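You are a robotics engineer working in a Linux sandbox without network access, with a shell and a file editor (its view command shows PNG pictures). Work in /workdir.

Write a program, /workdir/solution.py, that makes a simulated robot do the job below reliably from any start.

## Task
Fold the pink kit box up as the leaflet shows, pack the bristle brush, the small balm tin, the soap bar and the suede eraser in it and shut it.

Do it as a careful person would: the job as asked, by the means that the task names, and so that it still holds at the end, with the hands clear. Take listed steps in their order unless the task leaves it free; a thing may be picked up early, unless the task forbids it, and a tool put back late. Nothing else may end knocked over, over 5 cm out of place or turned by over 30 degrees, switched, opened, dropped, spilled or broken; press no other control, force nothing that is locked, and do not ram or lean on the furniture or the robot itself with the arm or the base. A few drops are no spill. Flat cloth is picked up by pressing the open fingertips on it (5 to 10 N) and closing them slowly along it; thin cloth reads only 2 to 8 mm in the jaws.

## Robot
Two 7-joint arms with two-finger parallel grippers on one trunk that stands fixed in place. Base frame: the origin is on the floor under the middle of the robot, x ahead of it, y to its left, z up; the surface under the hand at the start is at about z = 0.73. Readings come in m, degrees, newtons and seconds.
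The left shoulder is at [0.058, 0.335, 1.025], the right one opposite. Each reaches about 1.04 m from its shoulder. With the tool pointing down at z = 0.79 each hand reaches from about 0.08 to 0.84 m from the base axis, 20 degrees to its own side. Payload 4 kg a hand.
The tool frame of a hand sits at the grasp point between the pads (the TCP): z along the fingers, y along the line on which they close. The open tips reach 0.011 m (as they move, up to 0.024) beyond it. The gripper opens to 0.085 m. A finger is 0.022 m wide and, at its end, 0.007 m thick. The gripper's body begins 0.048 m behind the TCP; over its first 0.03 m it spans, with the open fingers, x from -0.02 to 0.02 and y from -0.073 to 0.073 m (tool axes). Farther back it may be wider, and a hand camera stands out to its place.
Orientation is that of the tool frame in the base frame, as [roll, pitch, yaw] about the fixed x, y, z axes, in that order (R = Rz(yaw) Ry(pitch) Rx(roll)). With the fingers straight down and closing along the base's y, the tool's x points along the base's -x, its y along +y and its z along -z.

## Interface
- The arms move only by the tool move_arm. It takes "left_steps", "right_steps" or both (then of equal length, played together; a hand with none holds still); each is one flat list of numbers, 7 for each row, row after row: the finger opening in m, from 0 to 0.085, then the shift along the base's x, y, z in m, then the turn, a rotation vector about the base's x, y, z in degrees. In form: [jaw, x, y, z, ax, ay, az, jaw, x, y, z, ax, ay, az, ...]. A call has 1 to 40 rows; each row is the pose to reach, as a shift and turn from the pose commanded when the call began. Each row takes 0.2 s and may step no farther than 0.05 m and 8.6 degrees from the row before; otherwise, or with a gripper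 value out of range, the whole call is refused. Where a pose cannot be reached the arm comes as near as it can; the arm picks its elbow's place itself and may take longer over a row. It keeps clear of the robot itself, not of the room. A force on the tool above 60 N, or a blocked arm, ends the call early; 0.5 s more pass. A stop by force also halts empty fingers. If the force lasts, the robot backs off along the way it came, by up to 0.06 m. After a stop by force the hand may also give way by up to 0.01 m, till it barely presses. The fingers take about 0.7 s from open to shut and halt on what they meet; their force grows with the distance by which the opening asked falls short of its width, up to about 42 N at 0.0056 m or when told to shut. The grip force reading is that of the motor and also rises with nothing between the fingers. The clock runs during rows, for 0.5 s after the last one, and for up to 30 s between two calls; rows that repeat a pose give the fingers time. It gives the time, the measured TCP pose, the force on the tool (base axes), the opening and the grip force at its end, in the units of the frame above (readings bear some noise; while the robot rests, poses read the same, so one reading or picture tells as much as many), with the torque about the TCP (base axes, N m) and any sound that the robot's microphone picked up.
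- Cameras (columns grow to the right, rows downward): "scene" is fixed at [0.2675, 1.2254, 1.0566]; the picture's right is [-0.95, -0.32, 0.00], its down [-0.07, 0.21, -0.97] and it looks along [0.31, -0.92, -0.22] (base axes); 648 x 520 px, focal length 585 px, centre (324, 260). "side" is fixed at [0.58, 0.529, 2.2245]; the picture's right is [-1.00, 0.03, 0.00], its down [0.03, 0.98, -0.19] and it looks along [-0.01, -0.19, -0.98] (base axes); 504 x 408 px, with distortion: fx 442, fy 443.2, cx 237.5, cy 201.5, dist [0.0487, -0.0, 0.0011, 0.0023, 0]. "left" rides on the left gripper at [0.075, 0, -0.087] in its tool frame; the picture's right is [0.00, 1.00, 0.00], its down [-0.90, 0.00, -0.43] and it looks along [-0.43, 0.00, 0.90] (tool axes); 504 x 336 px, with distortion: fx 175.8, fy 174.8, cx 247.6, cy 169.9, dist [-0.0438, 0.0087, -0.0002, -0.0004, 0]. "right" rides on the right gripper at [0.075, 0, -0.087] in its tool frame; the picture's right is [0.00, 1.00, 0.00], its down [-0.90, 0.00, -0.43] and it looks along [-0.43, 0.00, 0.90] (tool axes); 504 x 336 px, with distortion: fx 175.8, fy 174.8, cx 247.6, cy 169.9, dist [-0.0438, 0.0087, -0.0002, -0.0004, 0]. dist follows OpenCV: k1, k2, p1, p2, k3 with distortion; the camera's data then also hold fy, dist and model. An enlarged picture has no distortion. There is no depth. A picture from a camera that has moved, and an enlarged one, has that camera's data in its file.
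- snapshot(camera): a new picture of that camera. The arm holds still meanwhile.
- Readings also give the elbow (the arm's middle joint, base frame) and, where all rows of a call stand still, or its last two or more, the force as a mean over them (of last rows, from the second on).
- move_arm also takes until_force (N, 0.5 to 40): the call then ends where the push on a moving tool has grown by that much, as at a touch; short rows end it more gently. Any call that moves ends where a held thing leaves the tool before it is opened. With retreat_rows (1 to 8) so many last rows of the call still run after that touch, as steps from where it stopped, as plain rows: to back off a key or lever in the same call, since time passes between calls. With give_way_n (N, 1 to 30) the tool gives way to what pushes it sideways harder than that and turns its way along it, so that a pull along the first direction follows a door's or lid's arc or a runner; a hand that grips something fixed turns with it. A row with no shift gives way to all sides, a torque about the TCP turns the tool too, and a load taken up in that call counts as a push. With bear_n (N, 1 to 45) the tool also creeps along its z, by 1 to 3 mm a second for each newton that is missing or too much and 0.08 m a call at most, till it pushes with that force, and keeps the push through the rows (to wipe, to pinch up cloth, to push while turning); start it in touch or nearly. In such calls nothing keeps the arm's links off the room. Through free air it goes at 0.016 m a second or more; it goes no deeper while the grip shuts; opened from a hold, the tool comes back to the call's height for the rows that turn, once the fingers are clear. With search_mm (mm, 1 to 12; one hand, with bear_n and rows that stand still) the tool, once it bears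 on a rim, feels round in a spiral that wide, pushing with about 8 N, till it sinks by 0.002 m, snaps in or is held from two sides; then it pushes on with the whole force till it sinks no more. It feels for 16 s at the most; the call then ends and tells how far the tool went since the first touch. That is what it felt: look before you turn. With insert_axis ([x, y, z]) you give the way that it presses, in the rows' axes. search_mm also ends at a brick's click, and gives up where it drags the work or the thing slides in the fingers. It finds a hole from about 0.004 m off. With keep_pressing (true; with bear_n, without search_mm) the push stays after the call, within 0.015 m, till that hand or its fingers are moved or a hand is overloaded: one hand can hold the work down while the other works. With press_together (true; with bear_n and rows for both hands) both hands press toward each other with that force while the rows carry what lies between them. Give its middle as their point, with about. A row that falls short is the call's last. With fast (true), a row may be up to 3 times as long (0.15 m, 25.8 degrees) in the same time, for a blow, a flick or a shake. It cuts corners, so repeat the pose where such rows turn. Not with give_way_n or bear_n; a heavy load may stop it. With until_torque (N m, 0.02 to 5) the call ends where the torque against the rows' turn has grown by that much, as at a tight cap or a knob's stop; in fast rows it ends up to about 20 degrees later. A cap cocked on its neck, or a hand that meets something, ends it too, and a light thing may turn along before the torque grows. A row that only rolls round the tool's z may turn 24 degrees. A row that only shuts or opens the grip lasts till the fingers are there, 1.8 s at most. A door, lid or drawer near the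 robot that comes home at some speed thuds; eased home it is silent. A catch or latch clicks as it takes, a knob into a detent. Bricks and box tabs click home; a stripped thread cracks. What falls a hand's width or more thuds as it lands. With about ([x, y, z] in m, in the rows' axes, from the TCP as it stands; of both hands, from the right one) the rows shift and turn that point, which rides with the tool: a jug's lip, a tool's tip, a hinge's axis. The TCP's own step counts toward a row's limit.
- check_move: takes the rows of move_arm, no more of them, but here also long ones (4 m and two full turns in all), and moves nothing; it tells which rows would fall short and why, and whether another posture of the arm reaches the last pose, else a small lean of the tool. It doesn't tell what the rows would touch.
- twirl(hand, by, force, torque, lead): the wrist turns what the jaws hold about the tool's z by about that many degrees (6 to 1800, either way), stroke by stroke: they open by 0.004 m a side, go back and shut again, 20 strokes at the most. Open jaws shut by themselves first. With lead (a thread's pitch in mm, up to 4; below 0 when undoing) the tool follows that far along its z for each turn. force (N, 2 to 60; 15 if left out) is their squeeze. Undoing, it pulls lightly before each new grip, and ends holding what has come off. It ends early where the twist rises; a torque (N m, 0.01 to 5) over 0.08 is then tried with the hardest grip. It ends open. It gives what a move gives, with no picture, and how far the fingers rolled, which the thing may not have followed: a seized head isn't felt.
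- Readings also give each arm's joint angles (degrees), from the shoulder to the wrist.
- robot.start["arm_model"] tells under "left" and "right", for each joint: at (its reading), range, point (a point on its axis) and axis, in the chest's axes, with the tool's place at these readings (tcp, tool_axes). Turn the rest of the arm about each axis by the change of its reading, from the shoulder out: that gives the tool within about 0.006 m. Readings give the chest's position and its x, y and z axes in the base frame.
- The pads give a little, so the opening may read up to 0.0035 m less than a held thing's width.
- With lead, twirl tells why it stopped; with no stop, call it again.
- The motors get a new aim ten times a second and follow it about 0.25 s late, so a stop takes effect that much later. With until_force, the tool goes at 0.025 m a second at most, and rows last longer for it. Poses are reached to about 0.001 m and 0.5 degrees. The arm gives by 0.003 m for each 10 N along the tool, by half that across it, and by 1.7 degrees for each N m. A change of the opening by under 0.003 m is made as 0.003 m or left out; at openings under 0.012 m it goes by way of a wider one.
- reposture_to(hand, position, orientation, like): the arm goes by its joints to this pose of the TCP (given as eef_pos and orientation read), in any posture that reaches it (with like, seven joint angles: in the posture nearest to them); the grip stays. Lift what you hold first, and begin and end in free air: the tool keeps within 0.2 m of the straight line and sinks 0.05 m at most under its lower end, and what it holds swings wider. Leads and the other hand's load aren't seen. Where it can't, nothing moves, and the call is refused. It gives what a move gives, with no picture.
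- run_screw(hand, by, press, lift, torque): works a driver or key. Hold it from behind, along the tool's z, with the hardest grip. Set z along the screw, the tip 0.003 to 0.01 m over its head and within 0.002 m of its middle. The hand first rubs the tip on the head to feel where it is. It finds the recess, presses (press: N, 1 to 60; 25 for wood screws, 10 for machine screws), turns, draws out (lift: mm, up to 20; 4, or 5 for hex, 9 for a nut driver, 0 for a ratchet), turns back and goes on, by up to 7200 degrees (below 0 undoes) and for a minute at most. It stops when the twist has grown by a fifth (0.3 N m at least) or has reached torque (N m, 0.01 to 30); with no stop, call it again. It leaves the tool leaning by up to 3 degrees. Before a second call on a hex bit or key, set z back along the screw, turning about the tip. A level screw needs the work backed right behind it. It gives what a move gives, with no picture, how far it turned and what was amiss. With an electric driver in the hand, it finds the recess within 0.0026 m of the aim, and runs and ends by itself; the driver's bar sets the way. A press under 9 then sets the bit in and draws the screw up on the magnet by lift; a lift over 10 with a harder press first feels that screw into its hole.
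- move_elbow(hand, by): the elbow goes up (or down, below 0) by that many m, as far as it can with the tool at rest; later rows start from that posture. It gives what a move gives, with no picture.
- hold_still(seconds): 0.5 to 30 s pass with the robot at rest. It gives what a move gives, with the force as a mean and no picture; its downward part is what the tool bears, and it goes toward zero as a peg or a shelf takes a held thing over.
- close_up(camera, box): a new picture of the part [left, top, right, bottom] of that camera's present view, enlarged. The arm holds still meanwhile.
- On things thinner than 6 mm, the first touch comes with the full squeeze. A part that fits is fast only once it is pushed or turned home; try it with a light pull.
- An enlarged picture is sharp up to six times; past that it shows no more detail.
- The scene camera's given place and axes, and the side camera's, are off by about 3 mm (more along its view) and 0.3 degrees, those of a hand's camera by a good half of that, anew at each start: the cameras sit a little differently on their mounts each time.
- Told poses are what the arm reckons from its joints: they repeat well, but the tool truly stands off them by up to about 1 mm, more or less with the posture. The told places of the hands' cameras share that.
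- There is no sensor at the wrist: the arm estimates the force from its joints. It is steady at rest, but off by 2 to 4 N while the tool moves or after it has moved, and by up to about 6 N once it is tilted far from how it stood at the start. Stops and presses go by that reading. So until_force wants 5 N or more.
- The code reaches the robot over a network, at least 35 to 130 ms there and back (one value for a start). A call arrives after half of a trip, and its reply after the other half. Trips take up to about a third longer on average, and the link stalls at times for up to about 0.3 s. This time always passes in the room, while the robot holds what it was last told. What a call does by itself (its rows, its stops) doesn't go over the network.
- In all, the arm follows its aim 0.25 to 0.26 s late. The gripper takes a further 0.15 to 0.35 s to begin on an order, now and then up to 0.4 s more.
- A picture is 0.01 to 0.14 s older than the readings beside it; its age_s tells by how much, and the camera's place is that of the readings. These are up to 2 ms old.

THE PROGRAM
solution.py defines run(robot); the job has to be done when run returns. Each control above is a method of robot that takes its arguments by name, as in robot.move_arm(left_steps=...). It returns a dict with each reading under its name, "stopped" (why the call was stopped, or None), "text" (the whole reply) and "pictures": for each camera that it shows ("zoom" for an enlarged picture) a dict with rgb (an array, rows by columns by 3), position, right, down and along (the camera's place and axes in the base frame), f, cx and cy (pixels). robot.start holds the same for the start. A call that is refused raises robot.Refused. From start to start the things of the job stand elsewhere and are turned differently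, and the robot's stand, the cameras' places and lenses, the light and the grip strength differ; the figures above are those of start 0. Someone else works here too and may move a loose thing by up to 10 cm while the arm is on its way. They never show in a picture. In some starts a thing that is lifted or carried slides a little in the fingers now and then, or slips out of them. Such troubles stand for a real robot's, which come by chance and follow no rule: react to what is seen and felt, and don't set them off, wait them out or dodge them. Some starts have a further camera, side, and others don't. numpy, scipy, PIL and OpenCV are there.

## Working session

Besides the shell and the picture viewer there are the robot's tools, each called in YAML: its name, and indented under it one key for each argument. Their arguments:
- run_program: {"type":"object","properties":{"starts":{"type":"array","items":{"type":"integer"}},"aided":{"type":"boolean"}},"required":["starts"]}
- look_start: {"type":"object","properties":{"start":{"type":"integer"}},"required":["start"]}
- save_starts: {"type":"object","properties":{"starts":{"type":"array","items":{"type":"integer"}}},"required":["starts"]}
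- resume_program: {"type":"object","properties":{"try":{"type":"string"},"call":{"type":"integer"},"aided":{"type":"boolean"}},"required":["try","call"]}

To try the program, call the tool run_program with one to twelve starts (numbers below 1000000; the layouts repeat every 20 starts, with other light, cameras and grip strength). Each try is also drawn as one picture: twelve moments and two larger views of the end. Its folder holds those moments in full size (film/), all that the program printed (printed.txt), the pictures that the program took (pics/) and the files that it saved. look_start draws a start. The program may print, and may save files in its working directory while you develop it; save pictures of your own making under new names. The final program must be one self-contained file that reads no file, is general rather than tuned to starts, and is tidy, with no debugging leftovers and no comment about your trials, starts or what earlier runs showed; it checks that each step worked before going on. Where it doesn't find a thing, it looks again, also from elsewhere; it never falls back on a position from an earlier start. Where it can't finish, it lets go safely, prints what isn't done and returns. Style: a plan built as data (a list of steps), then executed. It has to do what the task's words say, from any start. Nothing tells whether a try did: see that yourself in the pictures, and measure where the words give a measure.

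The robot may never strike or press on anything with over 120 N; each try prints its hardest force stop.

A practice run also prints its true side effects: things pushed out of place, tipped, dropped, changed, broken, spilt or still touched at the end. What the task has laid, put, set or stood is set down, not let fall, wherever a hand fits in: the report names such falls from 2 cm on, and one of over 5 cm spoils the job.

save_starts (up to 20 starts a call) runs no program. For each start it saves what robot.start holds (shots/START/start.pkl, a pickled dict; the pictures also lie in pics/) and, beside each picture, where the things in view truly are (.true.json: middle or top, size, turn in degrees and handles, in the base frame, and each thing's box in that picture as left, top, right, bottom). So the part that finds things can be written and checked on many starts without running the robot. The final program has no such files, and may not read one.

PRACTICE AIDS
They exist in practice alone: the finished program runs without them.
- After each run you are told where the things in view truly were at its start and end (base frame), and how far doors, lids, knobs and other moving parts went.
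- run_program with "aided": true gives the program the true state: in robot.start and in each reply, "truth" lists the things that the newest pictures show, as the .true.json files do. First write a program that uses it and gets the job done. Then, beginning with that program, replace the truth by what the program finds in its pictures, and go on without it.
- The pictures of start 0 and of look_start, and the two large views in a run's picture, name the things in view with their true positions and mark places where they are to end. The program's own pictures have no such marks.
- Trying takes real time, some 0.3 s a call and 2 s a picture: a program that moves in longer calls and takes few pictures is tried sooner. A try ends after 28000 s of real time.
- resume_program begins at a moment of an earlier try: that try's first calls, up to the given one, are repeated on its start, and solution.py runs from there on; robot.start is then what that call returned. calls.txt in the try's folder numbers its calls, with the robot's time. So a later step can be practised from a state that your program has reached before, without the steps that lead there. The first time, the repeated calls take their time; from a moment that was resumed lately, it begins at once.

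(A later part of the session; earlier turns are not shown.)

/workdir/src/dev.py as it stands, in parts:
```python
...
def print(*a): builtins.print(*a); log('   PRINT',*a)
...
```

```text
truly, parts that move: pink kit box left side turns from 90 (shut) to 0 (open) degrees: 0 at the start, 0 to 136.9 on the way, 89.5 at the end; pink kit box left back ear turns from 90 (shut) to 0 (open) degrees: 0 at the start, -4.2 to 172 on the way, 89.8 at the end; pink kit box back wall turns from 90 (shut) to 0 (open) degrees: -0 at the start, -1.2 to 90.6 on the way, 89.7 at the end; pink kit box front wall turns from 90 (shut) to 0 (open) degrees: -0 at the start, -0.1 to 90.7 on the way, 89.4 at the end; pink kit box left front ear turns from 90 (shut) to 0 (open) degrees: -0 at the start, -4.2 to 172 on the way, 89.6 at the end; pink kit box wall top turns from 90 (shut) to 0 (open) degrees: -0 at the start, -0 to 87.5 on the way, 86.1 at the end; pink kit box right side turns from 90 (shut) to 0 (open) degrees: 0 at the start, 0 to 137 on the way, 89.5 at the end; pink kit box inner wall turns from 90 (shut) to 0 (open) degrees: 0 at the start, 0 to 139.2 on the way, 93 at the end
The box is folded, packed and shut.

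start 203: the program ran to its end; ended at 564 s after 302 calls; force stops 0; side effects: none; picture: runs/077_start203/film.png
truly, at the start (base frame, m): pink kit box middle [0.502, 0.123, 0.731], turned -90.0 degrees; bristle brush middle [0.555, -0.21, 0.749], turned -90.0 degrees; pink kit box inside top [0.503, 0.123, 0.733], turned -90.0 degrees; small balm tin middle [0.48, -0.145, 0.748], turned -90.0 degrees; soap bar middle [0.475, -0.238, 0.748], turned -86.0 degrees; suede eraser middle [0.402, -0.18, 0.747], turned -95.0 degrees; pink kit box back wall middle [0.603, 0.123, 0.731], turned to -0.0 degrees (shut 90.0, open 0.0); pink kit box right side middle [0.502, 0.007, 0.731], turned to 0.0 degrees (shut 90.0, open 0.0); pink kit box right back ear middle [0.603, 0.007, 0.731], turned to 0.0 degrees (shut 90.0, open 0.0); pink kit box left side middle [0.501, 0.239, 0.731], turned to 0.0 degrees (shut 90.0, open 0.0); pink kit box front wall middle [0.4, 0.123, 0.731], turned to -0.0 degrees (shut 90.0, open 0.0); pink kit box left back ear middle [0.602, 0.239, 0.731], turned to 0.0 degrees (shut 90.0, open 0.0); pink kit box wall top middle [0.373, 0.123, 0.731], turned to -0.0 degrees (shut 90.0, open 0.0); goods board middle [0.48, -0.19, 0.734], turned -90.0 degrees; pink kit box lid middle [0.699, 0.123, 0.731], turned to 0.0 degrees (shut 90.0, open 0.0); pink kit box right front ear middle [0.4, 0.007, 0.731], turned to -0.0 degrees (shut 90.0, open 0.0)
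truly, at the end (base frame, m): pink kit box middle [0.438, 0.124, 0.731], turned -92.0 degrees; bristle brush middle [0.47, 0.156, 0.743], turned -91.0 degrees; pink kit box inside top [0.44, 0.124, 0.733], turned -92.0 degrees; small balm tin middle [0.416, 0.164, 0.742], turned -92.0 degrees; soap bar middle [0.418, 0.088, 0.742], turned -91.0 degrees; suede eraser middle [0.47, 0.076, 0.741], turned -91.0 degrees; pink kit box right lid wing middle [0.438, 0.037, 0.758], turned to 87.8 degrees (shut 90.0, open 0.0); pink kit box left lid wing middle [0.443, 0.212, 0.758], turned to 87.8 degrees (shut 90.0, open 0.0); pink kit box right back ear middle [0.51, 0.058, 0.756], turned to 89.8 degrees (shut 90.0, open 0.0); pink kit box left back ear middle [0.512, 0.186, 0.756], turned to 92.2 degrees (shut 90.0, open 0.0); pink kit box right side middle [0.435, 0.033, 0.756], turned to 89.5 degrees (shut 90.0, open 0.0); pink kit box left side middle [0.441, 0.216, 0.756], turned to 89.6 degrees (shut 90.0, open 0.0); pink kit box lid middle [0.443, 0.124, 0.777], turned to 92.3 degrees (shut 90.0, open 0.0); pink kit box back wall middle [0.515, 0.122, 0.756], turned to 90.3 degrees (shut 90.0, open 0.0); pink kit box wall top middle [0.365, 0.127, 0.781], turned to 87.0 degrees (shut 90.0, open 0.0); pink kit box left front ear middle [0.367, 0.189, 0.756], turned to 89.6 degrees (shut 90.0, open 0.0)
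truly, parts that move: pink kit box back wall turns from 90 (shut) to 0 (open) degrees: -0 at the start, -1.7 to 90.6 on the way, 90.3 at the end; pink kit box right side turns from 90 (shut) to 0 (open) degrees: 0 at the start, 0 to 136.9 on the way, 89.5 at the end; pink kit box right back ear turns from 90 (shut) to 0 (open) degrees: 0 at the start, -4.1 to 172 on the way, 89.8 at the end; pink kit box left side turns from 90 (shut) to 0 (open) degrees: 0 at the start, 0 to 137.2 on the way, 89.6 at the end; pink kit box front wall turns from 90 (shut) to 0 (open) degrees: -0 at the start, -0.1 to 90.7 on the way, 89.4 at the end; pink kit box left back ear turns from 90 (shut) to 0 (open) degrees: 0 at the start, -4.6 to 172 on the way, 92.2 at the end; pink kit box wall top turns from 90 (shut) to 0 (open) degrees: -0 at the start, -0 to 89 on the way, 87 at the end; pink kit box lid turns from 90 (shut) to 0 (open) degrees: 0 at the start, -0.5 to 92.3 on the way, 92.3 at the end
The box is folded, packed and shut.

start 204: the program ran to its end; ended at 566 s after 297 calls; force stops 0; side effects: none; picture: runs/077_start204/film.png
truly, at the start (base frame, m): pink kit box middle [0.464, 0.169, 0.731], turned -89.0 degrees; bristle brush middle [0.505, -0.16, 0.749], turned -90.0 degrees; pink kit box inside top [0.465, 0.169, 0.733], turned -89.0 degrees; small balm tin middle [0.43, -0.095, 0.748], turned -90.0 degrees; soap bar middle [0.425, -0.188, 0.748], turned -86.0 degrees; suede eraser middle [0.352, -0.13, 0.747], turned -95.0 degrees; pink kit box back wall middle [0.565, 0.17, 0.731], turned to -0.0 degrees (shut 90.0, open 0.0); pink kit box right back ear middle [0.565, 0.054, 0.731], turned to 0.0 degrees (shut 90.0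, open 0.0); pink kit box right side middle [0.465, 0.053, 0.731], turned to 0.0 degrees (shut 90.0, open 0.0); pink kit box left back ear middle [0.563, 0.286, 0.731], turned to 0.0 degrees (shut 90.0, open 0.0); pink kit box lid middle [0.661, 0.171, 0.731], turned to 0.0 degrees (shut 90.0, open 0.0); pink kit box left side middle [0.462, 0.285, 0.731], turned to 0.0 degrees (shut 90.0, open 0.0); pink kit box front wall middle [0.362, 0.168, 0.731], turned to -0.0 degrees (shut 90.0, open 0.0); pink kit box right lid wing middle [0.665, 0.065, 0.731], turned to 0.0 degrees (shut 90.0, open 0.0); pink kit box wall top middle [0.334, 0.168, 0.731], turned to -0.0 degrees (shut 90.0, open 0.0); pink kit box left lid wing middle [0.663, 0.277, 0.731], turned to 0.0 degrees (shut 90.0, open 0.0)
truly, at the end (base frame, m): pink kit box middle [0.44, 0.175, 0.731], turned -89.0 degrees; bristle brush middle [0.469, 0.209, 0.743], turned -89.0 degrees; pink kit box inside top [0.441, 0.175, 0.733], turned -89.0 degrees; small balm tin middle [0.415, 0.212, 0.742], turned -90.0 degrees; soap bar middle [0.419, 0.138, 0.742], turned -89.0 degrees; suede eraser middle [0.472, 0.131, 0.741], turned -89.0 degrees; pink kit box left lid wing middle [0.441, 0.263, 0.758], turned to 87.8 degrees (shut 90.0, open 0.0); pink kit box left back ear middle [0.51, 0.241, 0.756], turned to 92.9 degrees (shut 90.0, open 0.0); pink kit box right lid wing middle [0.444, 0.088, 0.758], turned to 87.8 degrees (shut 90.0, open 0.0); pink kit box left side middle [0.438, 0.267, 0.756], turned to 89.6 degrees (shut 90.0, open 0.0); pink kit box lid middle [0.444, 0.175, 0.777], turned to 92.2 degrees (shut 90.0, open 0.0); pink kit box right side middle [0.441, 0.084, 0.756], turned to 89.6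 degrees (shut 90.0, open 0.0); pink kit box back wall middle [0.516, 0.177, 0.756], turned to 90.3 degrees (shut 90.0, open 0.0); pink kit box wall top middle [0.366, 0.174, 0.781], turned to 85.5 degrees (shut 90.0, open 0.0); pink kit box left front ear middle [0.365, 0.237, 0.756], turned to 89.6 degrees (shut 90.0, open 0.0); pink kit box inner wall middle [0.37, 0.174, 0.757], turned to 93.7 degrees (shut 90.0, open 0.0)
truly, parts that move: pink kit box back wall turns from 90 (shut) to 0 (open) degrees: -0 at the start, -1 to 90.7 on the way, 90.3 at the end; pink kit box right back ear turns from 90 (shut) to 0 (open) degrees: 0 at the start, -4.7 to 172 on the way, 92.5 at the end; pink kit box right side turns from 90 (shut) to 0 (open) degrees: 0 at the start, 0 to 137.2 on the way, 89.6 at the end; pink kit box left back ear turns from 90 (shut) to 0 (open) degrees: 0 at the start, -5 to 172 on the way, 92.9 at the end; pink kit box lid turns from 90 (shut) to 0 (open) degrees: 0 at the start, -0.5 to 92.3 on the way, 92.2 at the end; pink kit box left side turns from 90 (shut) to 0 (open) degrees: 0 at the start, 0 to 137.4 on the way, 89.6 at the end; pink kit box front wall turns from 90 (shut) to 0 (open) degrees: -0 at the start, -0.1 to 90.7 on the way, 89.4 at the end; pink kit box right lid wing turns from 90 (shut) to 0 (open) degrees: 0 at the start, 0 to 94.4 on the way, 87.8 at the end
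The box is folded, packed and shut.

start 205: the program ran to its end; ended at 595 s after 304 calls; force stops 0; side effects: none; picture: runs/077_start205/film.png
truly, at the start (base frame, m): pink kit box middle [0.464, 0.113, 0.731], turned -89.0 degrees; bristle brush middle [0.505, -0.21, 0.749], turned -90.0 degrees; pink kit box inside top [0.466, 0.113, 0.733], turned -89.0 degrees; small balm tin middle [0.43, -0.145, 0.748], turned -90.0 degrees; soap bar middle [0.425, -0.238, 0.748], turned -86.0 degrees; suede eraser middle [0.352, -0.18, 0.747], turned -95.0 degrees; pink kit box back wall middle [0.565, 0.114, 0.731], turned to -0.0 degrees (shut 90.0, open 0.0); pink kit box left back ear middle [0.563, 0.23, 0.731], turned to 0.0 degrees (shut 90.0, open 0.0); pink kit box left side middle [0.462, 0.229, 0.731], turned to 0.0 degrees (shut 90.0, open 0.0); pink kit box lid middle [0.661, 0.116, 0.731], turned to 0.0 degrees (shut 90.0, open 0.0); pink kit box right back ear middle [0.567, -0.002, 0.731], turned to 0.0 degrees (shut 90.0, open 0.0); pink kit box right side middle [0.466, -0.004, 0.731], turned to 0.0 degrees (shut 90.0, open 0.0); pink kit box left lid wing middle [0.663, 0.222, 0.731], turned to 0.0 degrees (shut 90.0, open 0.0); pink kit box front wall middle [0.363, 0.111, 0.731], turned to -0.0 degrees (shut 90.0, open 0.0); pink kit box right lid wing middle [0.666, 0.01, 0.731], turned to 0.0 degrees (shut 90.0, open 0.0); pink kit box left front ear middle [0.36, 0.227, 0.731], turned to -0.0 degrees (shut 90.0, open 0.0)
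truly, at the end (base frame, m): pink kit box middle [0.428, 0.107, 0.731], turned -88.0 degrees; bristle brush middle [0.457, 0.142, 0.743], turned -87.0 degrees; pink kit box inside top [0.43, 0.107, 0.733], turned -88.0 degrees; small balm tin middle [0.402, 0.143, 0.742], turned -91.0 degrees; soap bar middle [0.409, 0.068, 0.742], turned -88.0 degrees; suede eraser middle [0.462, 0.061, 0.741], turned -88.0 degrees; pink kit box left lid wing middle [0.427, 0.195, 0.758], turned to 87.8 degrees (shut 90.0, open 0.0); pink kit box left back ear middle [0.499, 0.174, 0.756], turned to 89.8 degrees (shut 90.0, open 0.0); pink kit box right lid wing middle [0.434, 0.019, 0.758], turned to 87.8 degrees (shut 90.0, open 0.0); pink kit box right back ear middle [0.504, 0.046, 0.756], turned to 89.8 degrees (shut 90.0, open 0.0); pink kit box left side middle [0.425, 0.198, 0.756], turned to 89.5 degrees (shut 90.0, open 0.0); pink kit box lid middle [0.433, 0.107, 0.777], turned to 92.3 degrees (shut 90.0, open 0.0); pink kit box right side middle [0.432, 0.015, 0.756], turned to 89.5 degrees (shut 90.0, open 0.0); pink kit box back wall middle [0.505, 0.11, 0.756], turned to 90.3 degrees (shut 90.0, open 0.0); pink kit box wall top middle [0.355, 0.104, 0.781], turned to 85.7 degrees (shut 90.0, open 0.0); pink kit box left front ear middle [0.352, 0.166, 0.756], turned to 89.6 degrees (shut 90.0, open 0.0)
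truly, parts that move: pink kit box back wall turns from 90 (shut) to 0 (open) degrees: -0 at the start, -1 to 90.5 on the way, 90.3 at the end; pink kit box left back ear turns from 90 (shut) to 0 (open) degrees: 0 at the start, -4.4 to 172 on the way, 89.8 at the end; pink kit box left side turns from 90 (shut) to 0 (open) degrees: 0 at the start, 0 to 137 on the way, 89.5 at the end; pink kit box lid turns from 90 (shut) to 0 (open) degrees: 0 at the start, 0 to 92.3 on the way, 92.3 at the end; pink kit box right back ear turns from 90 (shut) to 0 (open) degrees: 0 at the start, -1.4 to 172 on the way, 89.8 at the end; pink kit box right side turns from 90 (shut) to 0 (open) degrees: 0 at the start, 0 to 135.2 on the way, 89.5 at the end; pink kit box left lid wing turns from 90 (shut) to 0 (open) degrees: 0 at the start, 0 to 93.4 on the way, 87.8 at the end; pink kit box front wall turns from 90 (shut) to 0 (open) degrees: -0 at the start, -0 to 90.7 on the way, 89.4 at the end
pack the small balm tin: the small balm tin is not in the fingers
The box is folded, packed and shut.

start 206: the program ran to its end; ended at 561 s after 302 calls; force stops 0; side effects: none; picture: runs/077_start206/film.png
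truly, at the start (base frame, m): pink kit box middle [0.485, 0.055, 0.731], turned -90.0 degrees; bristle brush middle [0.555, -0.26, 0.749], turned -90.0 degrees; pink kit box inside top [0.487, 0.055, 0.733], turned -90.0 degrees; small balm tin middle [0.48, -0.195, 0.748], turned -90.0 degrees; soap bar middle [0.475, -0.288, 0.748], turned -86.0 degrees; suede eraser middle [0.402, -0.23, 0.747], turned -95.0 degrees; pink kit box front wall middle [0.384, 0.055, 0.731], turned to -0.0 degrees (shut 90.0, open 0.0); pink kit box wall top middle [0.356, 0.055, 0.731], turned to -0.0 degrees (shut 90.0, open 0.0); pink kit box right side middle [0.485, -0.061, 0.731], turned to 0.0 degrees (shut 90.0, open 0.0); pink kit box right front ear middle [0.383, -0.061, 0.731], turned to -0.0 degrees (shut 90.0, open 0.0); pink kit box back wall middle [0.587, 0.055, 0.731], turned to -0.0 degrees (shut 90.0, open 0.0); pink kit box inner wall middle [0.329, 0.055, 0.731], turned to 0.0 degrees (shut 90.0, open 0.0); pink kit box left side middle [0.485, 0.171, 0.731], turned to 0.0 degrees (shut 90.0, open 0.0); pink kit box left front ear middle [0.383, 0.171, 0.731], turned to -0.0 degrees (shut 90.0, open 0.0); pink kit box right back ear middle [0.586, -0.061, 0.731], turned to 0.0 degrees (shut 90.0, open 0.0); pink kit box left back ear middle [0.586, 0.171, 0.731], turned to 0.0 degrees (shut 90.0, open 0.0)
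truly, at the end (base frame, m): pink kit box middle [0.415, 0.052, 0.731], turned -81.0 degrees; bristle brush middle [0.441, 0.089, 0.743], turned -81.0 degrees; pink kit box inside top [0.417, 0.052, 0.733], turned -81.0 degrees; small balm tin middle [0.385, 0.084, 0.742], turned -90.0 degrees; soap bar middle [0.401, 0.008, 0.742], turned -81.0 degrees; suede eraser middle [0.454, 0.012, 0.741], turned -81.0 degrees; pink kit box left lid wing middle [0.404, 0.139, 0.758], turned to 87.8 degrees (shut 90.0, open 0.0); pink kit box left back ear middle [0.477, 0.126, 0.756], turned to 91.2 degrees (shut 90.0, open 0.0); pink kit box right lid wing middle [0.431, -0.035, 0.758], turned to 87.8 degrees (shut 90.0, open 0.0); pink kit box right back ear middle [0.497, -0.001, 0.756], turned to 90.0 degrees (shut 90.0, open 0.0); pink kit box left side middle [0.401, 0.142, 0.756], turned to 89.5 degrees (shut 90.0, open 0.0); pink kit box right side middle [0.429, -0.039, 0.756], turned to 89.5 degrees (shut 90.0, open 0.0); pink kit box lid middle [0.42, 0.052, 0.777], turned to 92.4 degrees (shut 90.0, open 0.0); pink kit box back wall middle [0.491, 0.063, 0.756], turned to 90.2 degrees (shut 90.0, open 0.0); pink kit box wall top middle [0.342, 0.04, 0.781], turned to 86.4 degrees (shut 90.0, open 0.0); pink kit box left front ear middle [0.333, 0.102, 0.756], turned to 89.6 degrees (shut 90.0, open 0.0)
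truly, parts that move: pink kit box front wall turns from 90 (shut) to 0 (open) degrees: -0 at the start, -0.1 to 90.7 on the way, 89.4 at the end; pink kit box wall top turns from 90 (shut) to 0 (open) degrees: -0 at the start, -0 to 87.9 on the way, 86.4 at the end; pink kit box right side turns from 90 (shut) to 0 (open) degrees: 0 at the start, 0 to 136.8 on the way, 89.5 at the end; pink kit box right front ear turns from 90 (shut) to 0 (open) degrees: -0 at the start, -4 to 172 on the way, 89.6 at the end; pink kit box back wall turns from 90 (shut) to 0 (open) degrees: -0 at the start, -1.7 to 90.6 on the way, 90.2 at the end; pink kit box inner wall turns from 90 (shut) to 0 (open) degrees: 0 at the start, 0 to 135.2 on the way, 92.7 at the end; pink kit box left side turns from 90 (shut) to 0 (open) degrees: 0 at the start, 0 to 137.3 on the way, 89.5 at the end; pink kit box left front ear turns from 90 (shut) to 0 (open) degrees: -0 at the start, -4.9 to 172 on the way, 89.6 at the end
The box is folded, packed and shut.

start 207: the program ran to its end; ended at 613 s after 317 calls; force stops 0; side effects: none; picture: runs/077_start207/film.png
truly, at the start (base frame, m): pink kit box middle [0.567, 0.167, 0.731], turned -91.0 degrees; bristle brush middle [0.605, -0.16, 0.749], turned -90.0 degrees; pink kit box inside top [0.569, 0.167, 0.733], turned -91.0 degrees; small balm tin middle [0.53, -0.095, 0.748], turned -90.0 degrees; soap bar middle [0.525, -0.188, 0.748], turned -86.0 degrees; suede eraser middle [0.452, -0.13, 0.747], turned -95.0 degrees; pink kit box front wall middle [0.466, 0.169, 0.731], turned to -0.0 degrees (shut 90.0, open 0.0); pink kit box wall top middle [0.438, 0.169, 0.731], turned to -0.0 degrees (shut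 90.0, open 0.0); pink kit box inner wall middle [0.411, 0.169, 0.731], turned to 0.0 degrees (shut 90.0, open 0.0); pink kit box left front ear middle [0.466, 0.285, 0.731], turned to -0.0 degrees (shut 90.0, open 0.0); pink kit box left side middle [0.569, 0.284, 0.731], turned to 0.0 degrees (shut 90.0, open 0.0); pink kit box right front ear middle [0.463, 0.053, 0.731], turned to -0.0 degrees (shut 90.0, open 0.0); pink kit box right side middle [0.566, 0.051, 0.731], turned to 0.0 degrees (shut 90.0, open 0.0); goods board middle [0.53, -0.14, 0.734], turned -90.0 degrees; pink kit box back wall middle [0.669, 0.166, 0.731], turned to -0.0 degrees (shut 90.0, open 0.0); pink kit box left back ear middle [0.67, 0.282, 0.731], turned to 0.0 degrees (shut 90.0, open 0.0)
truly, at the end (base frame, m): pink kit box middle [0.433, 0.173, 0.731], turned -92.0 degrees; bristle brush middle [0.464, 0.205, 0.743], turned -92.0 degrees; pink kit box inside top [0.435, 0.173, 0.733], turned -92.0 degrees; small balm tin middle [0.407, 0.212, 0.742], turned -78.0 degrees; soap bar middle [0.411, 0.134, 0.742], turned -91.0 degrees; suede eraser middle [0.464, 0.126, 0.741], turned -91.0 degrees; pink kit box left lid wing middle [0.438, 0.261, 0.758], turned to 87.8 degrees (shut 90.0, open 0.0); pink kit box left back ear middle [0.508, 0.236, 0.756], turned to 89.8 degrees (shut 90.0, open 0.0); pink kit box right lid wing middle [0.434, 0.086, 0.758], turned to 87.8 degrees (shut 90.0, open 0.0); pink kit box left side middle [0.436, 0.265, 0.756], turned to 89.5 degrees (shut 90.0, open 0.0); pink kit box lid middle [0.438, 0.173, 0.777], turned to 92.4 degrees (shut 90.0, open 0.0); pink kit box right side middle [0.431, 0.082, 0.756], turned to 89.5 degrees (shut 90.0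, open 0.0); pink kit box back wall middle [0.51, 0.171, 0.756], turned to 90.2 degrees (shut 90.0, open 0.0); pink kit box wall top middle [0.36, 0.175, 0.781], turned to 86.1 degrees (shut 90.0, open 0.0); pink kit box left front ear middle [0.362, 0.238, 0.756], turned to 89.6 degrees (shut 90.0, open 0.0); pink kit box inner wall middle [0.364, 0.175, 0.757], turned to 93.0 degrees (shut 90.0, open 0.0)
truly, parts that move: pink kit box front wall turns from 90 (shut) to 0 (open) degrees: -0 at the start, -0.1 to 90.7 on the way, 89.4 at the end; pink kit box wall top turns from 90 (shut) to 0 (open) degrees: -0 at the start, -0 to 87.5 on the way, 86.1 at the end; pink kit box inner wall turns from 90 (shut) to 0 (open) degrees: 0 at the start, 0 to 139.2 on the way, 93 at the end; pink kit box left front ear turns from 90 (shut) to 0 (open) degrees: -0 at the start, -2.3 to 171.3 on the way, 89.6 at the end; pink kit box left side turns from 90 (shut) to 0 (open) degrees: 0 at the start, 0 to 135.7 on the way, 89.5 at the end; pink kit box right front ear turns from 90 (shut) to 0 (open) degrees: -0 at the start, -3.5 to 171.8 on the way, 89.6 at the end; pink kit box right side turns from 90 (shut) to 0 (open) degrees: 0 at the start, 0 to 136.6 on the way, 89.5 at the end; pink kit box back wall turns from 90 (shut) to 0 (open) degrees: -0 at the start, -1.2 to 90.6 on the way, 90.2 at the end
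pack the small balm tin: stopped in row 8 (right hand): the held thing left the tool; the commanded pose is now the measured one
The box is folded, packed and shut.

start 208: the program ran to its end; ended at 584 s after 306 calls; force stops 0; side effects: none; picture: runs/077_start208/film.png
truly, at the start (base frame, m): pink kit box middle [0.504, 0.113, 0.731], turned -87.0 degrees; bristle brush middle [0.555, -0.21, 0.749], turned -90.0 degrees; pink kit box inside top [0.505, 0.113, 0.733], turned -87.0 degrees; small balm tin middle [0.48, -0.145, 0.748], turned -90.0 degrees; soap bar middle [0.475, -0.238, 0.748], turned -86.0 degrees; suede eraser middle [0.402, -0.18, 0.747], turned -95.0 degrees; pink kit box back wall middle [0.605, 0.117, 0.731], turned to -0.0 degrees (shut 90.0, open 0.0); goods board middle [0.48, -0.19, 0.734], turned -90.0 degrees; pink kit box right side middle [0.509, -0.003, 0.731], turned to 0.0 degrees (shut 90.0, open 0.0); pink kit box right back ear middle [0.61, 0.002, 0.731], turned to 0.0 degrees (shut 90.0, open 0.0); pink kit box left side middle [0.498, 0.229, 0.731], turned to 0.0 degrees (shut 90.0, open 0.0); pink kit box front wall middle [0.402, 0.108, 0.731], turned to -0.0 degrees (shut 90.0, open 0.0); pink kit box left back ear middle [0.599, 0.233, 0.731], turned to 0.0 degrees (shut 90.0, open 0.0); pink kit box wall top middle [0.375, 0.107, 0.731], turned to -0.0 degrees (shut 90.0, open 0.0); pink kit box lid middle [0.701, 0.122, 0.731], turned to 0.0 degrees (shut 90.0, open 0.0); pink kit box right front ear middle [0.407, -0.008, 0.731], turned to -0.0 degrees (shut 90.0, open 0.0)
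truly, at the end (base frame, m): pink kit box middle [0.44, 0.104, 0.731], turned -87.0 degrees; bristle brush middle [0.47, 0.14, 0.743], turned -87.0 degrees; pink kit box inside top [0.442, 0.104, 0.733], turned -87.0 degrees; small balm tin middle [0.414, 0.138, 0.742], turned -91.0 degrees; soap bar middle [0.423, 0.063, 0.742], turned -87.0 degrees; suede eraser middle [0.476, 0.059, 0.741], turned -86.0 degrees; pink kit box right back ear middle [0.517, 0.044, 0.756], turned to 89.8 degrees (shut 90.0, open 0.0); pink kit box left lid wing middle [0.438, 0.192, 0.758], turned to 87.8 degrees (shut 90.0, open 0.0); pink kit box right lid wing middle [0.448, 0.017, 0.758], turned to 87.8 degrees (shut 90.0, open 0.0); pink kit box left back ear middle [0.51, 0.172, 0.756], turned to 89.8 degrees (shut 90.0, open 0.0); pink kit box left side middle [0.435, 0.196, 0.756], turned to 89.5 degrees (shut 90.0, open 0.0); pink kit box right side middle [0.445, 0.012, 0.756], turned to 89.5 degrees (shut 90.0, open 0.0); pink kit box lid middle [0.445, 0.104, 0.777], turned to 92.3 degrees (shut 90.0, open 0.0); pink kit box back wall middle [0.517, 0.108, 0.756], turned to 90.2 degrees (shut 90.0, open 0.0); pink kit box wall top middle [0.367, 0.1, 0.781], turned to 86.9 degrees (shut 90.0, open 0.0); pink kit box left front ear middle [0.364, 0.162, 0.756], turned to 89.6 degrees (shut 90.0, open 0.0)
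truly, parts that move: pink kit box back wall turns from 90 (shut) to 0 (open) degrees: -0 at the start, -1.8 to 90.7 on the way, 90.2 at the end; pink kit box right side turns from 90 (shut) to 0 (open) degrees: 0 at the start, 0 to 136.5 on the way, 89.5 at the end; pink kit box right back ear turns from 90 (shut) to 0 (open) degrees: 0 at the start, -3.6 to 172 on the way, 89.8 at the end; pink kit box left side turns from 90 (shut) to 0 (open) degrees: 0 at the start, 0 to 136.4 on the way, 89.5 at the end; pink kit box front wall turns from 90 (shut) to 0 (open) degrees: -0 at the start, -0.1 to 90.7 on the way, 89.4 at the end; pink kit box left back ear turns from 90 (shut) to 0 (open) degrees: 0 at the start, -3.3 to 172 on the way, 89.8 at the end; pink kit box wall top turns from 90 (shut) to 0 (open) degrees: -0 at the start, -0 to 88.5 on the way, 86.9 at the end; pink kit box lid turns from 90 (shut) to 0 (open) degrees: 0 at the start, -0.6 to 92.4 on the way, 92.3 at the end
The box is folded, packed and shut.

start 209: the program ran to its end; ended at 593 s after 305 calls; force stops 0; side effects: none; picture: runs/077_start209/film.png
truly, at the start (base frame, m): pink kit box middle [0.562, 0.262, 0.731], turned -92.0 degrees; bristle brush middle [0.605, -0.06, 0.749], turned -90.0 degrees; pink kit box inside top [0.563, 0.262, 0.733], turned -92.0 degrees; small balm tin middle [0.53, 0.005, 0.748], turned -90.0 degrees; soap bar middle [0.525, -0.088, 0.748], turned -86.0 degrees; suede eraser middle [0.452, -0.03, 0.747], turned -95.0 degrees; pink kit box front wall middle [0.46, 0.266, 0.731], turned to -0.0 degrees (shut 90.0, open 0.0); pink kit box wall top middle [0.432, 0.267, 0.731], turned to -0.0 degrees (shut 90.0,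 open 0.0); pink kit box inner wall middle [0.405, 0.267, 0.731], turned to 0.0 degrees (shut 90.0, open 0.0); pink kit box right front ear middle [0.455, 0.15, 0.731], turned to -0.0 degrees (shut 90.0, open 0.0); pink kit box right side middle [0.558, 0.146, 0.731], turned to 0.0 degrees (shut 90.0, open 0.0); pink kit box left front ear middle [0.463, 0.382, 0.731], turned to -0.0 degrees (shut 90.0, open 0.0); goods board middle [0.53, -0.04, 0.734], turned -90.0 degrees; pink kit box left side middle [0.565, 0.378, 0.731], turned to 0.0 degrees (shut 90.0, open 0.0); pink kit box back wall middle [0.663, 0.259, 0.731], turned to -0.0 degrees (shut 90.0, open 0.0); pink kit box right back ear middle [0.658, 0.143, 0.731], turned to 0.0 degrees (shut 90.0, open 0.0)
truly, at the end (base frame, m): pink kit box middle [0.438, 0.264, 0.731], turned -91.0 degrees; bristle brush middle [0.469, 0.295, 0.743], turned -91.0 degrees; pink kit box inside top [0.44, 0.264, 0.733], turned -91.0 degrees; small balm tin middle [0.415, 0.301, 0.742], turned -86.0 degrees; soap bar middle [0.416, 0.223, 0.742], turned -91.0 degrees; suede eraser middle [0.469, 0.217, 0.741], turned -91.0 degrees; pink kit box left lid wing middle [0.442, 0.352, 0.758], turned to 87.8 degrees (shut 90.0, open 0.0); pink kit box right lid wing middle [0.439, 0.177, 0.758], turned to 87.8 degrees (shut 90.0, open 0.0); pink kit box left back ear middle [0.511, 0.327, 0.756], turned to 91.4 degrees (shut 90.0, open 0.0); pink kit box right back ear middle [0.51, 0.199, 0.756], turned to 89.9 degrees (shut 90.0, open 0.0); pink kit box left side middle [0.439, 0.356, 0.756], turned to 89.5 degrees (shut 90.0, open 0.0); pink kit box right side middle [0.436, 0.173, 0.756], turned to 89.5 degrees (shut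 90.0, open 0.0); pink kit box lid middle [0.443, 0.264, 0.777], turned to 92.3 degrees (shut 90.0, open 0.0); pink kit box back wall middle [0.514, 0.263, 0.756], turned to 90.3 degrees (shut 90.0, open 0.0); pink kit box wall top middle [0.364, 0.266, 0.781], turned to 86.9 degrees (shut 90.0, open 0.0); pink kit box left front ear middle [0.365, 0.328, 0.756], turned to 89.6 degrees (shut 90.0, open 0.0)
truly, parts that move: pink kit box front wall turns from 90 (shut) to 0 (open) degrees: -0 at the start, -0.1 to 90.7 on the way, 89.4 at the end; pink kit box wall top turns from 90 (shut) to 0 (open) degrees: -0 at the start, -0 to 88.4 on the way, 86.9 at the end; pink kit box inner wall turns from 90 (shut) to 0 (open) degrees: 0 at the start, 0 to 136.6 on the way, 92.2 at the end; pink kit box right front ear turns from 90 (shut) to 0 (open) degrees: -0 at the start, -4.6 to 172 on the way, 89.6 at the end; pink kit box right side turns from 90 (shut) to 0 (open) degrees: 0 at the start, 0 to 137.2 on the way, 89.5 at the end; pink kit box left front ear turns from 90 (shut) to 0 (open) degrees: -0 at the start, -3.2 to 171.8 on the way, 89.6 at the end; pink kit box left side turns from 90 (shut) to 0 (open) degrees: 0 at the start, 0 to 136.3 on the way, 89.5 at the end; pink kit box back wall turns from 90 (shut) to 0 (open) degrees: -0 at the start, -2.2 to 90.6 on the way, 90.3 at the end
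The box is folded, packed and shut.
```

View /workdir/runs/077_start200/film.png

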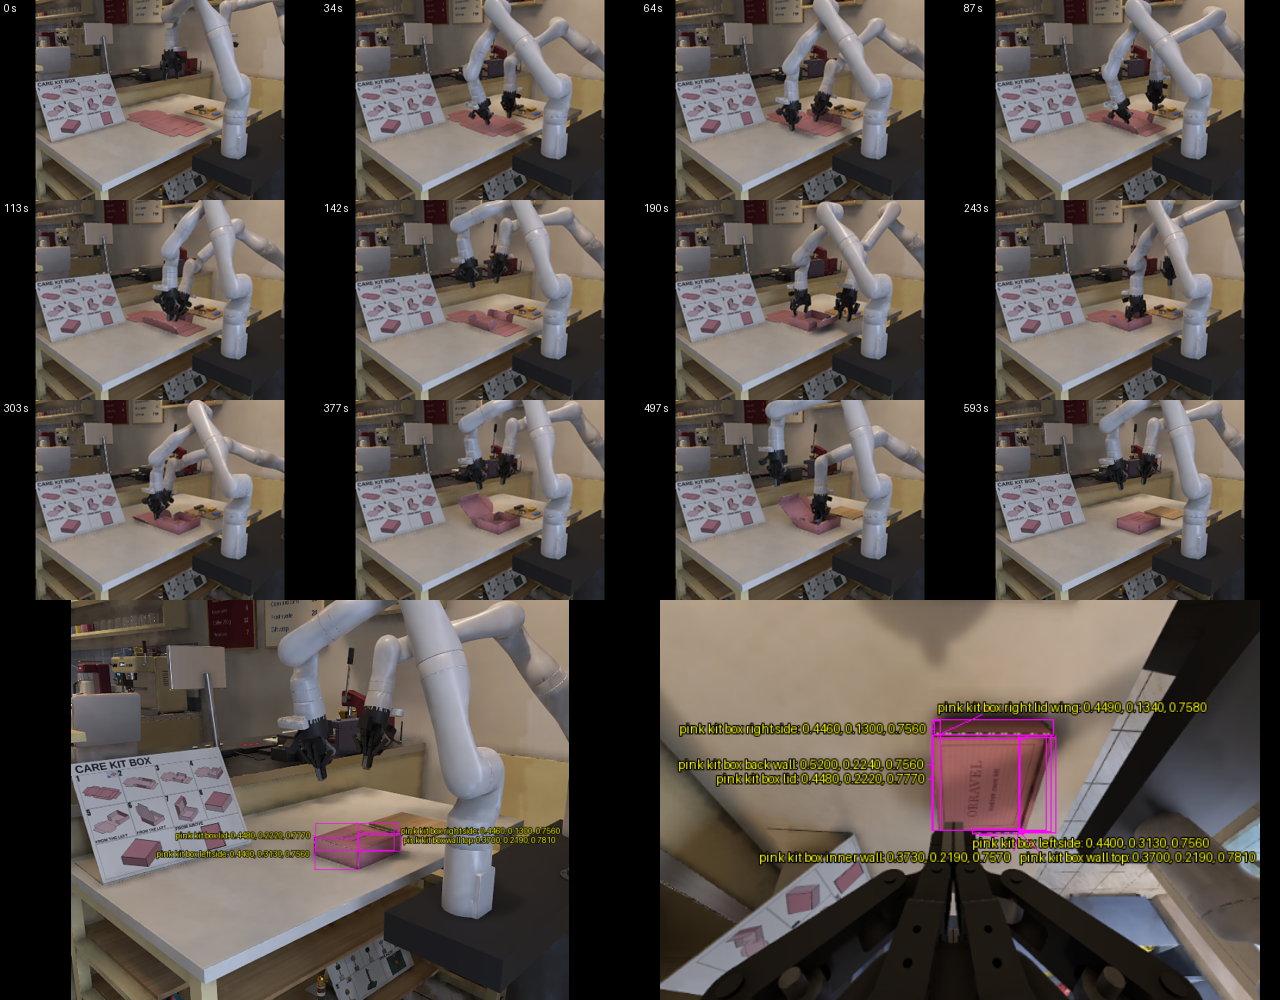

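```bash
cd /workdir && cp solution.py v/solution_077.py && cp src/b_job.py v/b_job_077.py && cp src/ab_sight.py v/ab_sight_077.py && cp src/a_rig.py v/a_rig_077.py; ls runs/077_start200 runs/077_start200/film; grep -n -B3 -A22 'left the tool' runs/077_start200/calls.txt | cut -c1-170 | tail -40
```

```text
runs/077_start200:
calls.txt
film
film.png
pics
printed.txt
solution.py

runs/077_start200/film:
00_0s.png
01_34s.png
02_64s.png
03_87s.png
04_113s.png
05_142s.png
06_190s.png
07_243s.png
08_303s.png
09_377s.png
10_497s.png
11_593s.png
```

```bash
cd /workdir && ls runs/002*/pics runs/003*/pics 2>/dev/null | head -30; diff v/b_job_before_order.py v/b_job_order_experiment.py | cut -c1-170 | head -120
```

```text
runs/002_start17/pics:
000_left.json
000_left.png
000_right.json
000_right.png
000_scene.json
000_scene.png
000_side.json
000_side.png
001_zoom.json
001_zoom.png
002_zoom.json
002_zoom.png
003_zoom.json
003_zoom.png
004_zoom.json
004_zoom.png
005_zoom.json
005_zoom.png
006_zoom.json
006_zoom.png
007_zoom.json
007_zoom.png
008_zoom.json
008_zoom.png

runs/003_start19/pics:
000_left.json
000_left.png
000_right.json
48c48,49
<         self.move({hand: [over(self.arms.aim[hand]), over(goal), goal] for hand, goal in goals.items()})
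---
>         self.move({hand: [over(self.arms.aim[hand]), over(goal), goal] for hand, goal in goals.items()
>                    if not np.allclose(self.arms.aim[hand], goal, atol=1e-4)})
136,137c137,138
<     def lift_edge(self, hand, hinge, out, length, heading, hold, angle, lean=(0, 0)):
<         """Prise a flat panel off the table: push its edge toward the crease and drag it up by friction.
---
>     def catch_edge(self, hand, hinge, out, length, heading, hold, force, lean=(0, 0)):
>         """Push a finger against a flat panel's edge, toward its crease, so that friction can drag the edge up.
142c143
<         box, arms, force = self.box, self.arms, 28
---
>         box, arms = self.box, self.arms
151c152
<         self.press(OTHER[hand], hold, 42, 9 * ahead)
---
>         self.press(OTHER[hand], hold, 14 + force, force / 3 * ahead)
153c154
<         shift[1] = arms.measured(hand)[2] - tip(length, 0)[2]
---
>         shift[1] = arms.measured(hand)[2] - within_reach(hand, tip(outside, 0))[2]
167a169,173
>         return tip, lag
> 
>     def lift_edge(self, hand, hinge, out, length, heading, hold, angle, lean=(0, 0)):
>         """Prise a short panel up to this angle, so that it stays off the table. Returns what catch_edge does."""
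>         tip, lag = self.catch_edge(hand, hinge, out, length, heading, hold, 28, lean)
169c175
<         self.go(hand, [tip(outside, (length - 0.012) * sin(angle))], step=0.012)
---
>         self.go(hand, [tip(length + 0.008, (length - 0.012) * sin(angle))], step=0.012)
296,297c302,311
<         self.let_go("left", 0.06)
<         self.go("right", self.astride((-105, -20, 30), times=3) + self.astride((-105, -20, 90)))
---
>         self.go("right", self.astride((-86, -61, 22), (-105, -30, 30), times=3) + self.astride((-105, -30, 90))
>                 + [box.pose((-0.075, -0.16, 0.12), 90, (0, -18))])
>         self.let_go("left")
>         if locked():
>             home = box.pose((-0.075, 0, 0.053), 0)
>             self.go("left", [raised(home, 0.012)])
>             show(self, 'before home', 'left')  #dev
>             self.press("left", home, 36)
>             show(self, 'home', 'left')  #dev
>             self.let_go("left")
308a323,351
>     def stand_back(self):
>         """Lift the lid by its far edge, get behind it and push the back wall upright against the ears."""
>         length, hold = 0.234, self.holder(-0.025, -0.01, -90, (-10, -25))
>         tip, lag = self.catch_edge("left", vec(HALF_X, 0), 0, length, 0, hold, 20)
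> 
>         def behind(wall, lid, squeeze, under):
>             x, z = WALL * toward(wall) + (length - WALL) * toward(wall + lid)
>             x -= squeeze * lag + 0.001 * under * min(0, 1 / np.tan(np.radians(wall + lid)))
>             return tip(x, z - under / 1000)
> 
>         for group in ([(0, 3, 1, 2), (0, 8, 1, 3), (0, 15, 1, 4), (0, 25, 0.8, 5)], [(0, 33, 0.6, 7), (0, 40, 0.5, 12)],
>                       [(3, 42, 0.3, 25)], [(12, 42, 0, 35)], [(25, 40, 0, 45)], [(45, 35, 0, 50)], [(70, 25, 0, 50)],
>                       [(90, 18, 0, 50)], [(90, 28, 0, 50)], [(90, 36, 0, 50)]):
>             self.go("left", [behind(*q) for q in group], step=0.015)
>             self.arms.call("snapshot", camera="scene")  #dev
>             show(self, f'lift {group[-1]}', 'left')  #dev
>         self.go("left", [behind(*q) for q in ((90, 18, 0, 50), (70, 15, 0, 45), (45, 15, 0, 35), (30, 12, -1, 25))], step=0.03)
>         self.let_go("right")
> 
>     def lay_lid(self, hand, hold):
>         """Press the lid back onto the table with this hand, along the arc of the spot where it is to be held."""
>         box, rest = self.box, self.box.angle["back wall"]
>         r = box.local(*hold[:2])[0] - HALF_X
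>         arc = [hold + np.r_[box.axes @ (r * cos(a) - r, 0, r * sin(a) + 0.008), 0, 0, 0, 0]
>                for a in np.linspace(rest + 8, 0, 6)]
>         self.travel({hand: arc[0]}, 0.16)
>         self.go(hand, arc[1:], step=0.015)
>         show(self, 'laid', hand)  #dev
> 
312c355,357
<         self.flip(hand, vec(0.21, s * 0.087), 90 * s, 0.041, self.side_holder(hand, 0.2, 0.035), 98)
---
>         hold = self.side_holder(hand, 0.2, 0.035)
>         self.lay_lid(OTHER[hand], hold)
>         self.flip(hand, vec(0.21, s * 0.087), 90 * s, 0.041, hold, 98)
321c366,368
<         self.flip("left", vec(0.27, 0), 0, 0.0405, self.holder(0.16, -0.01, -90, (-10, -25)), 186)
---
>         hold = self.holder(0.16, -0.01, -90, (-10, -25))
>         self.lay_lid("right", hold)
>         self.flip("left", vec(0.27, 0), 0, 0.0405, hold, 186)
524,526c571,574
<     *[Step(f"fold the lid's {hand} wing", Job.fold_wing, (hand,), {f"{hand} wing": WING, f"{hand} back ear": EAR})
<       for hand in HANDS[::-1]],
<     Step("fold the lid's flap", Job.fold_flap, (), {"flap": (78, 91, 115)}),
---
>     Step("raise the back wall", Job.stand_back, (), {"back wall": (20, 35, 60), "lid": (-20, 10, 40)}),
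>     *[Step(f"fold the lid's {hand} wing", Job.fold_wing, (hand,),
>            {f"{hand} wing": WING, f"{hand} back ear": EAR, "back wall": (-5, 12, 60), "lid": (-20, 0, 40)}) for hand in HANDS[::-1]],
>     Step("fold the lid's flap", Job.fold_flap, (), {"flap": (78, 91, 115), "back wall": (-5, 12, 60), "lid": (-20, 0, 40)}),
```

```bash
cd /workdir && python3 - <<'E'
import cv2,glob,numpy as np
fs=sorted(glob.glob('runs/002_start17/pics/00[1-8]_zoom.png'))
ims=[cv2.imread(f) for f in fs]; print([(f[-12:],i.shape) for f,i in zip(fs,ims)])
T=[cv2.resize(i,(320,240),interpolation=cv2.INTER_AREA) for i in ims]
cv2.imwrite('v/a.png',np.vstack([np.hstack(T[:4]),np.hstack(T[4:8])]))
E
```

```text
[('001_zoom.png', (520, 648, 3)), ('002_zoom.png', (520, 648, 3)), ('003_zoom.png', (520, 648, 3)), ('004_zoom.png', (520, 648, 3)), ('005_zoom.png', (520, 648, 3)), ('006_zoom.png', (408, 504, 3)), ('007_zoom.png', (332, 504, 3)), ('008_zoom.png', (332, 504, 3))]
```

View /workdir/v/a.png

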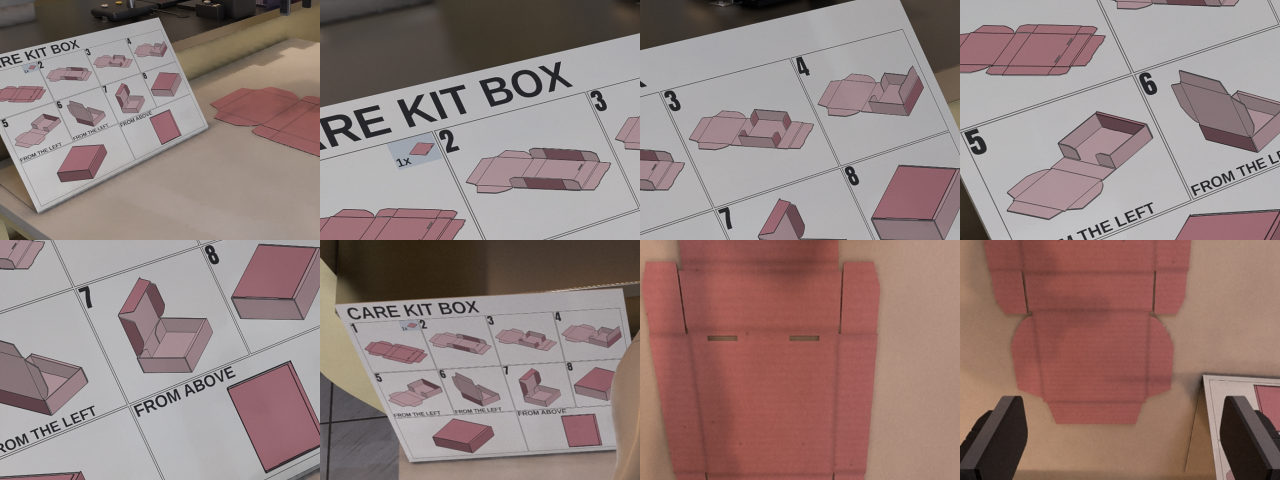

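```bash
cd /workdir && grep -l 'lift (' runs/*/log.txt; for f in $(grep -l 'lift (' runs/*/log.txt | tail -2); do echo "## $f"; grep -vE 'NOTE' $f | cut -c1-175 | head -48; done
```

```text
runs/069_start106/log.txt
## runs/069_start106/log.txt
[3] == flat  t=252 [438.6  58.3   0.4] m0.98  err [0.  0.7 0.1]
[11] edge lag=11.3 shift=-4.3,0.6: sL=89 sR=89 fw=89 top=84 in=96 flap=8 box 436,58,1 |l z7 e11,4,7 F19,2,3 |r z4 e-2,3,16 F-8,-1,33
[13] lift (0, 25, 0.8, 5): sL=89 sR=89 fw=89 top=84 in=96 flap=10 box 436,59,1 |l z74 e-1,1,1 F-0,1,0
[15] lift (0, 40, 0.5, 12): sL=89 sR=89 fw=89 top=84 in=96 flap=10 box 436,59,1 |l z108 e-1,-0,1 F0,1,1
[17] lift (3, 42, 0.3, 25): sL=89 sR=89 fw=89 top=84 in=96 flap=10 box 436,59,1 |l z108 e-1,-0,-0 F1,0,0
[19] lift (12, 42, 0, 35): sL=89 sR=89 fw=89 top=84 in=96 flap=10 box 436,59,1 |l z126 e-2,-0,1 F1,0,-0
[21] lift (25, 40, 0, 45): sL=89 sR=89 fw=89 top=84 in=96 flap=10 box 436,59,1 |l z144 e-1,0,1 F2,0,1
[23] lift (45, 35, 0, 50): sL=89 sR=89 fw=89 top=84 in=96 flap?=10 box 436,59,1 |l z168 e-2,0,1 F1,-0,0
[25] lift (70, 25, 0, 50): sL=89 sR=89 fw=89 top=84 in=96 flap?=10 box 436,59,1 |l z181 e-1,-0,0 F2,0,0
[27] lift (90, 18, 0, 50): sL=89 sR=89 fw=89 top=84 in=96 flap?=10 box 436,59,1 |l z176 e-1,0,0 F1,0,2
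[29] lift (90, 28, 0, 50): sL=89 sR=89 fw=89 top=84 in=96 flap?=10 box 436,59,1 |l z163 e-1,-0,0 F2,0,-2
[31] lift (90, 36, 0, 50): sL=89 sR=89 fw=89 top=84 in=96 flap?=10 box 436,59,1 |l z150 e-1,0,1 F1,1,0
[36] == stand_back  t=289 [436.4  59.3   1. ] m0.98 bw=-4/-0 lid=7/0 err [-0.2  0.7  0. ]
   PRINT raise the back wall: the back wall stands at -4 degrees
   PRINT Stopped: the back wall stands at -4 degrees. Not done: raise the back wall; fold the lid's right wing; fold the lid's left wing; fold the lid's flap; raise the back w
```

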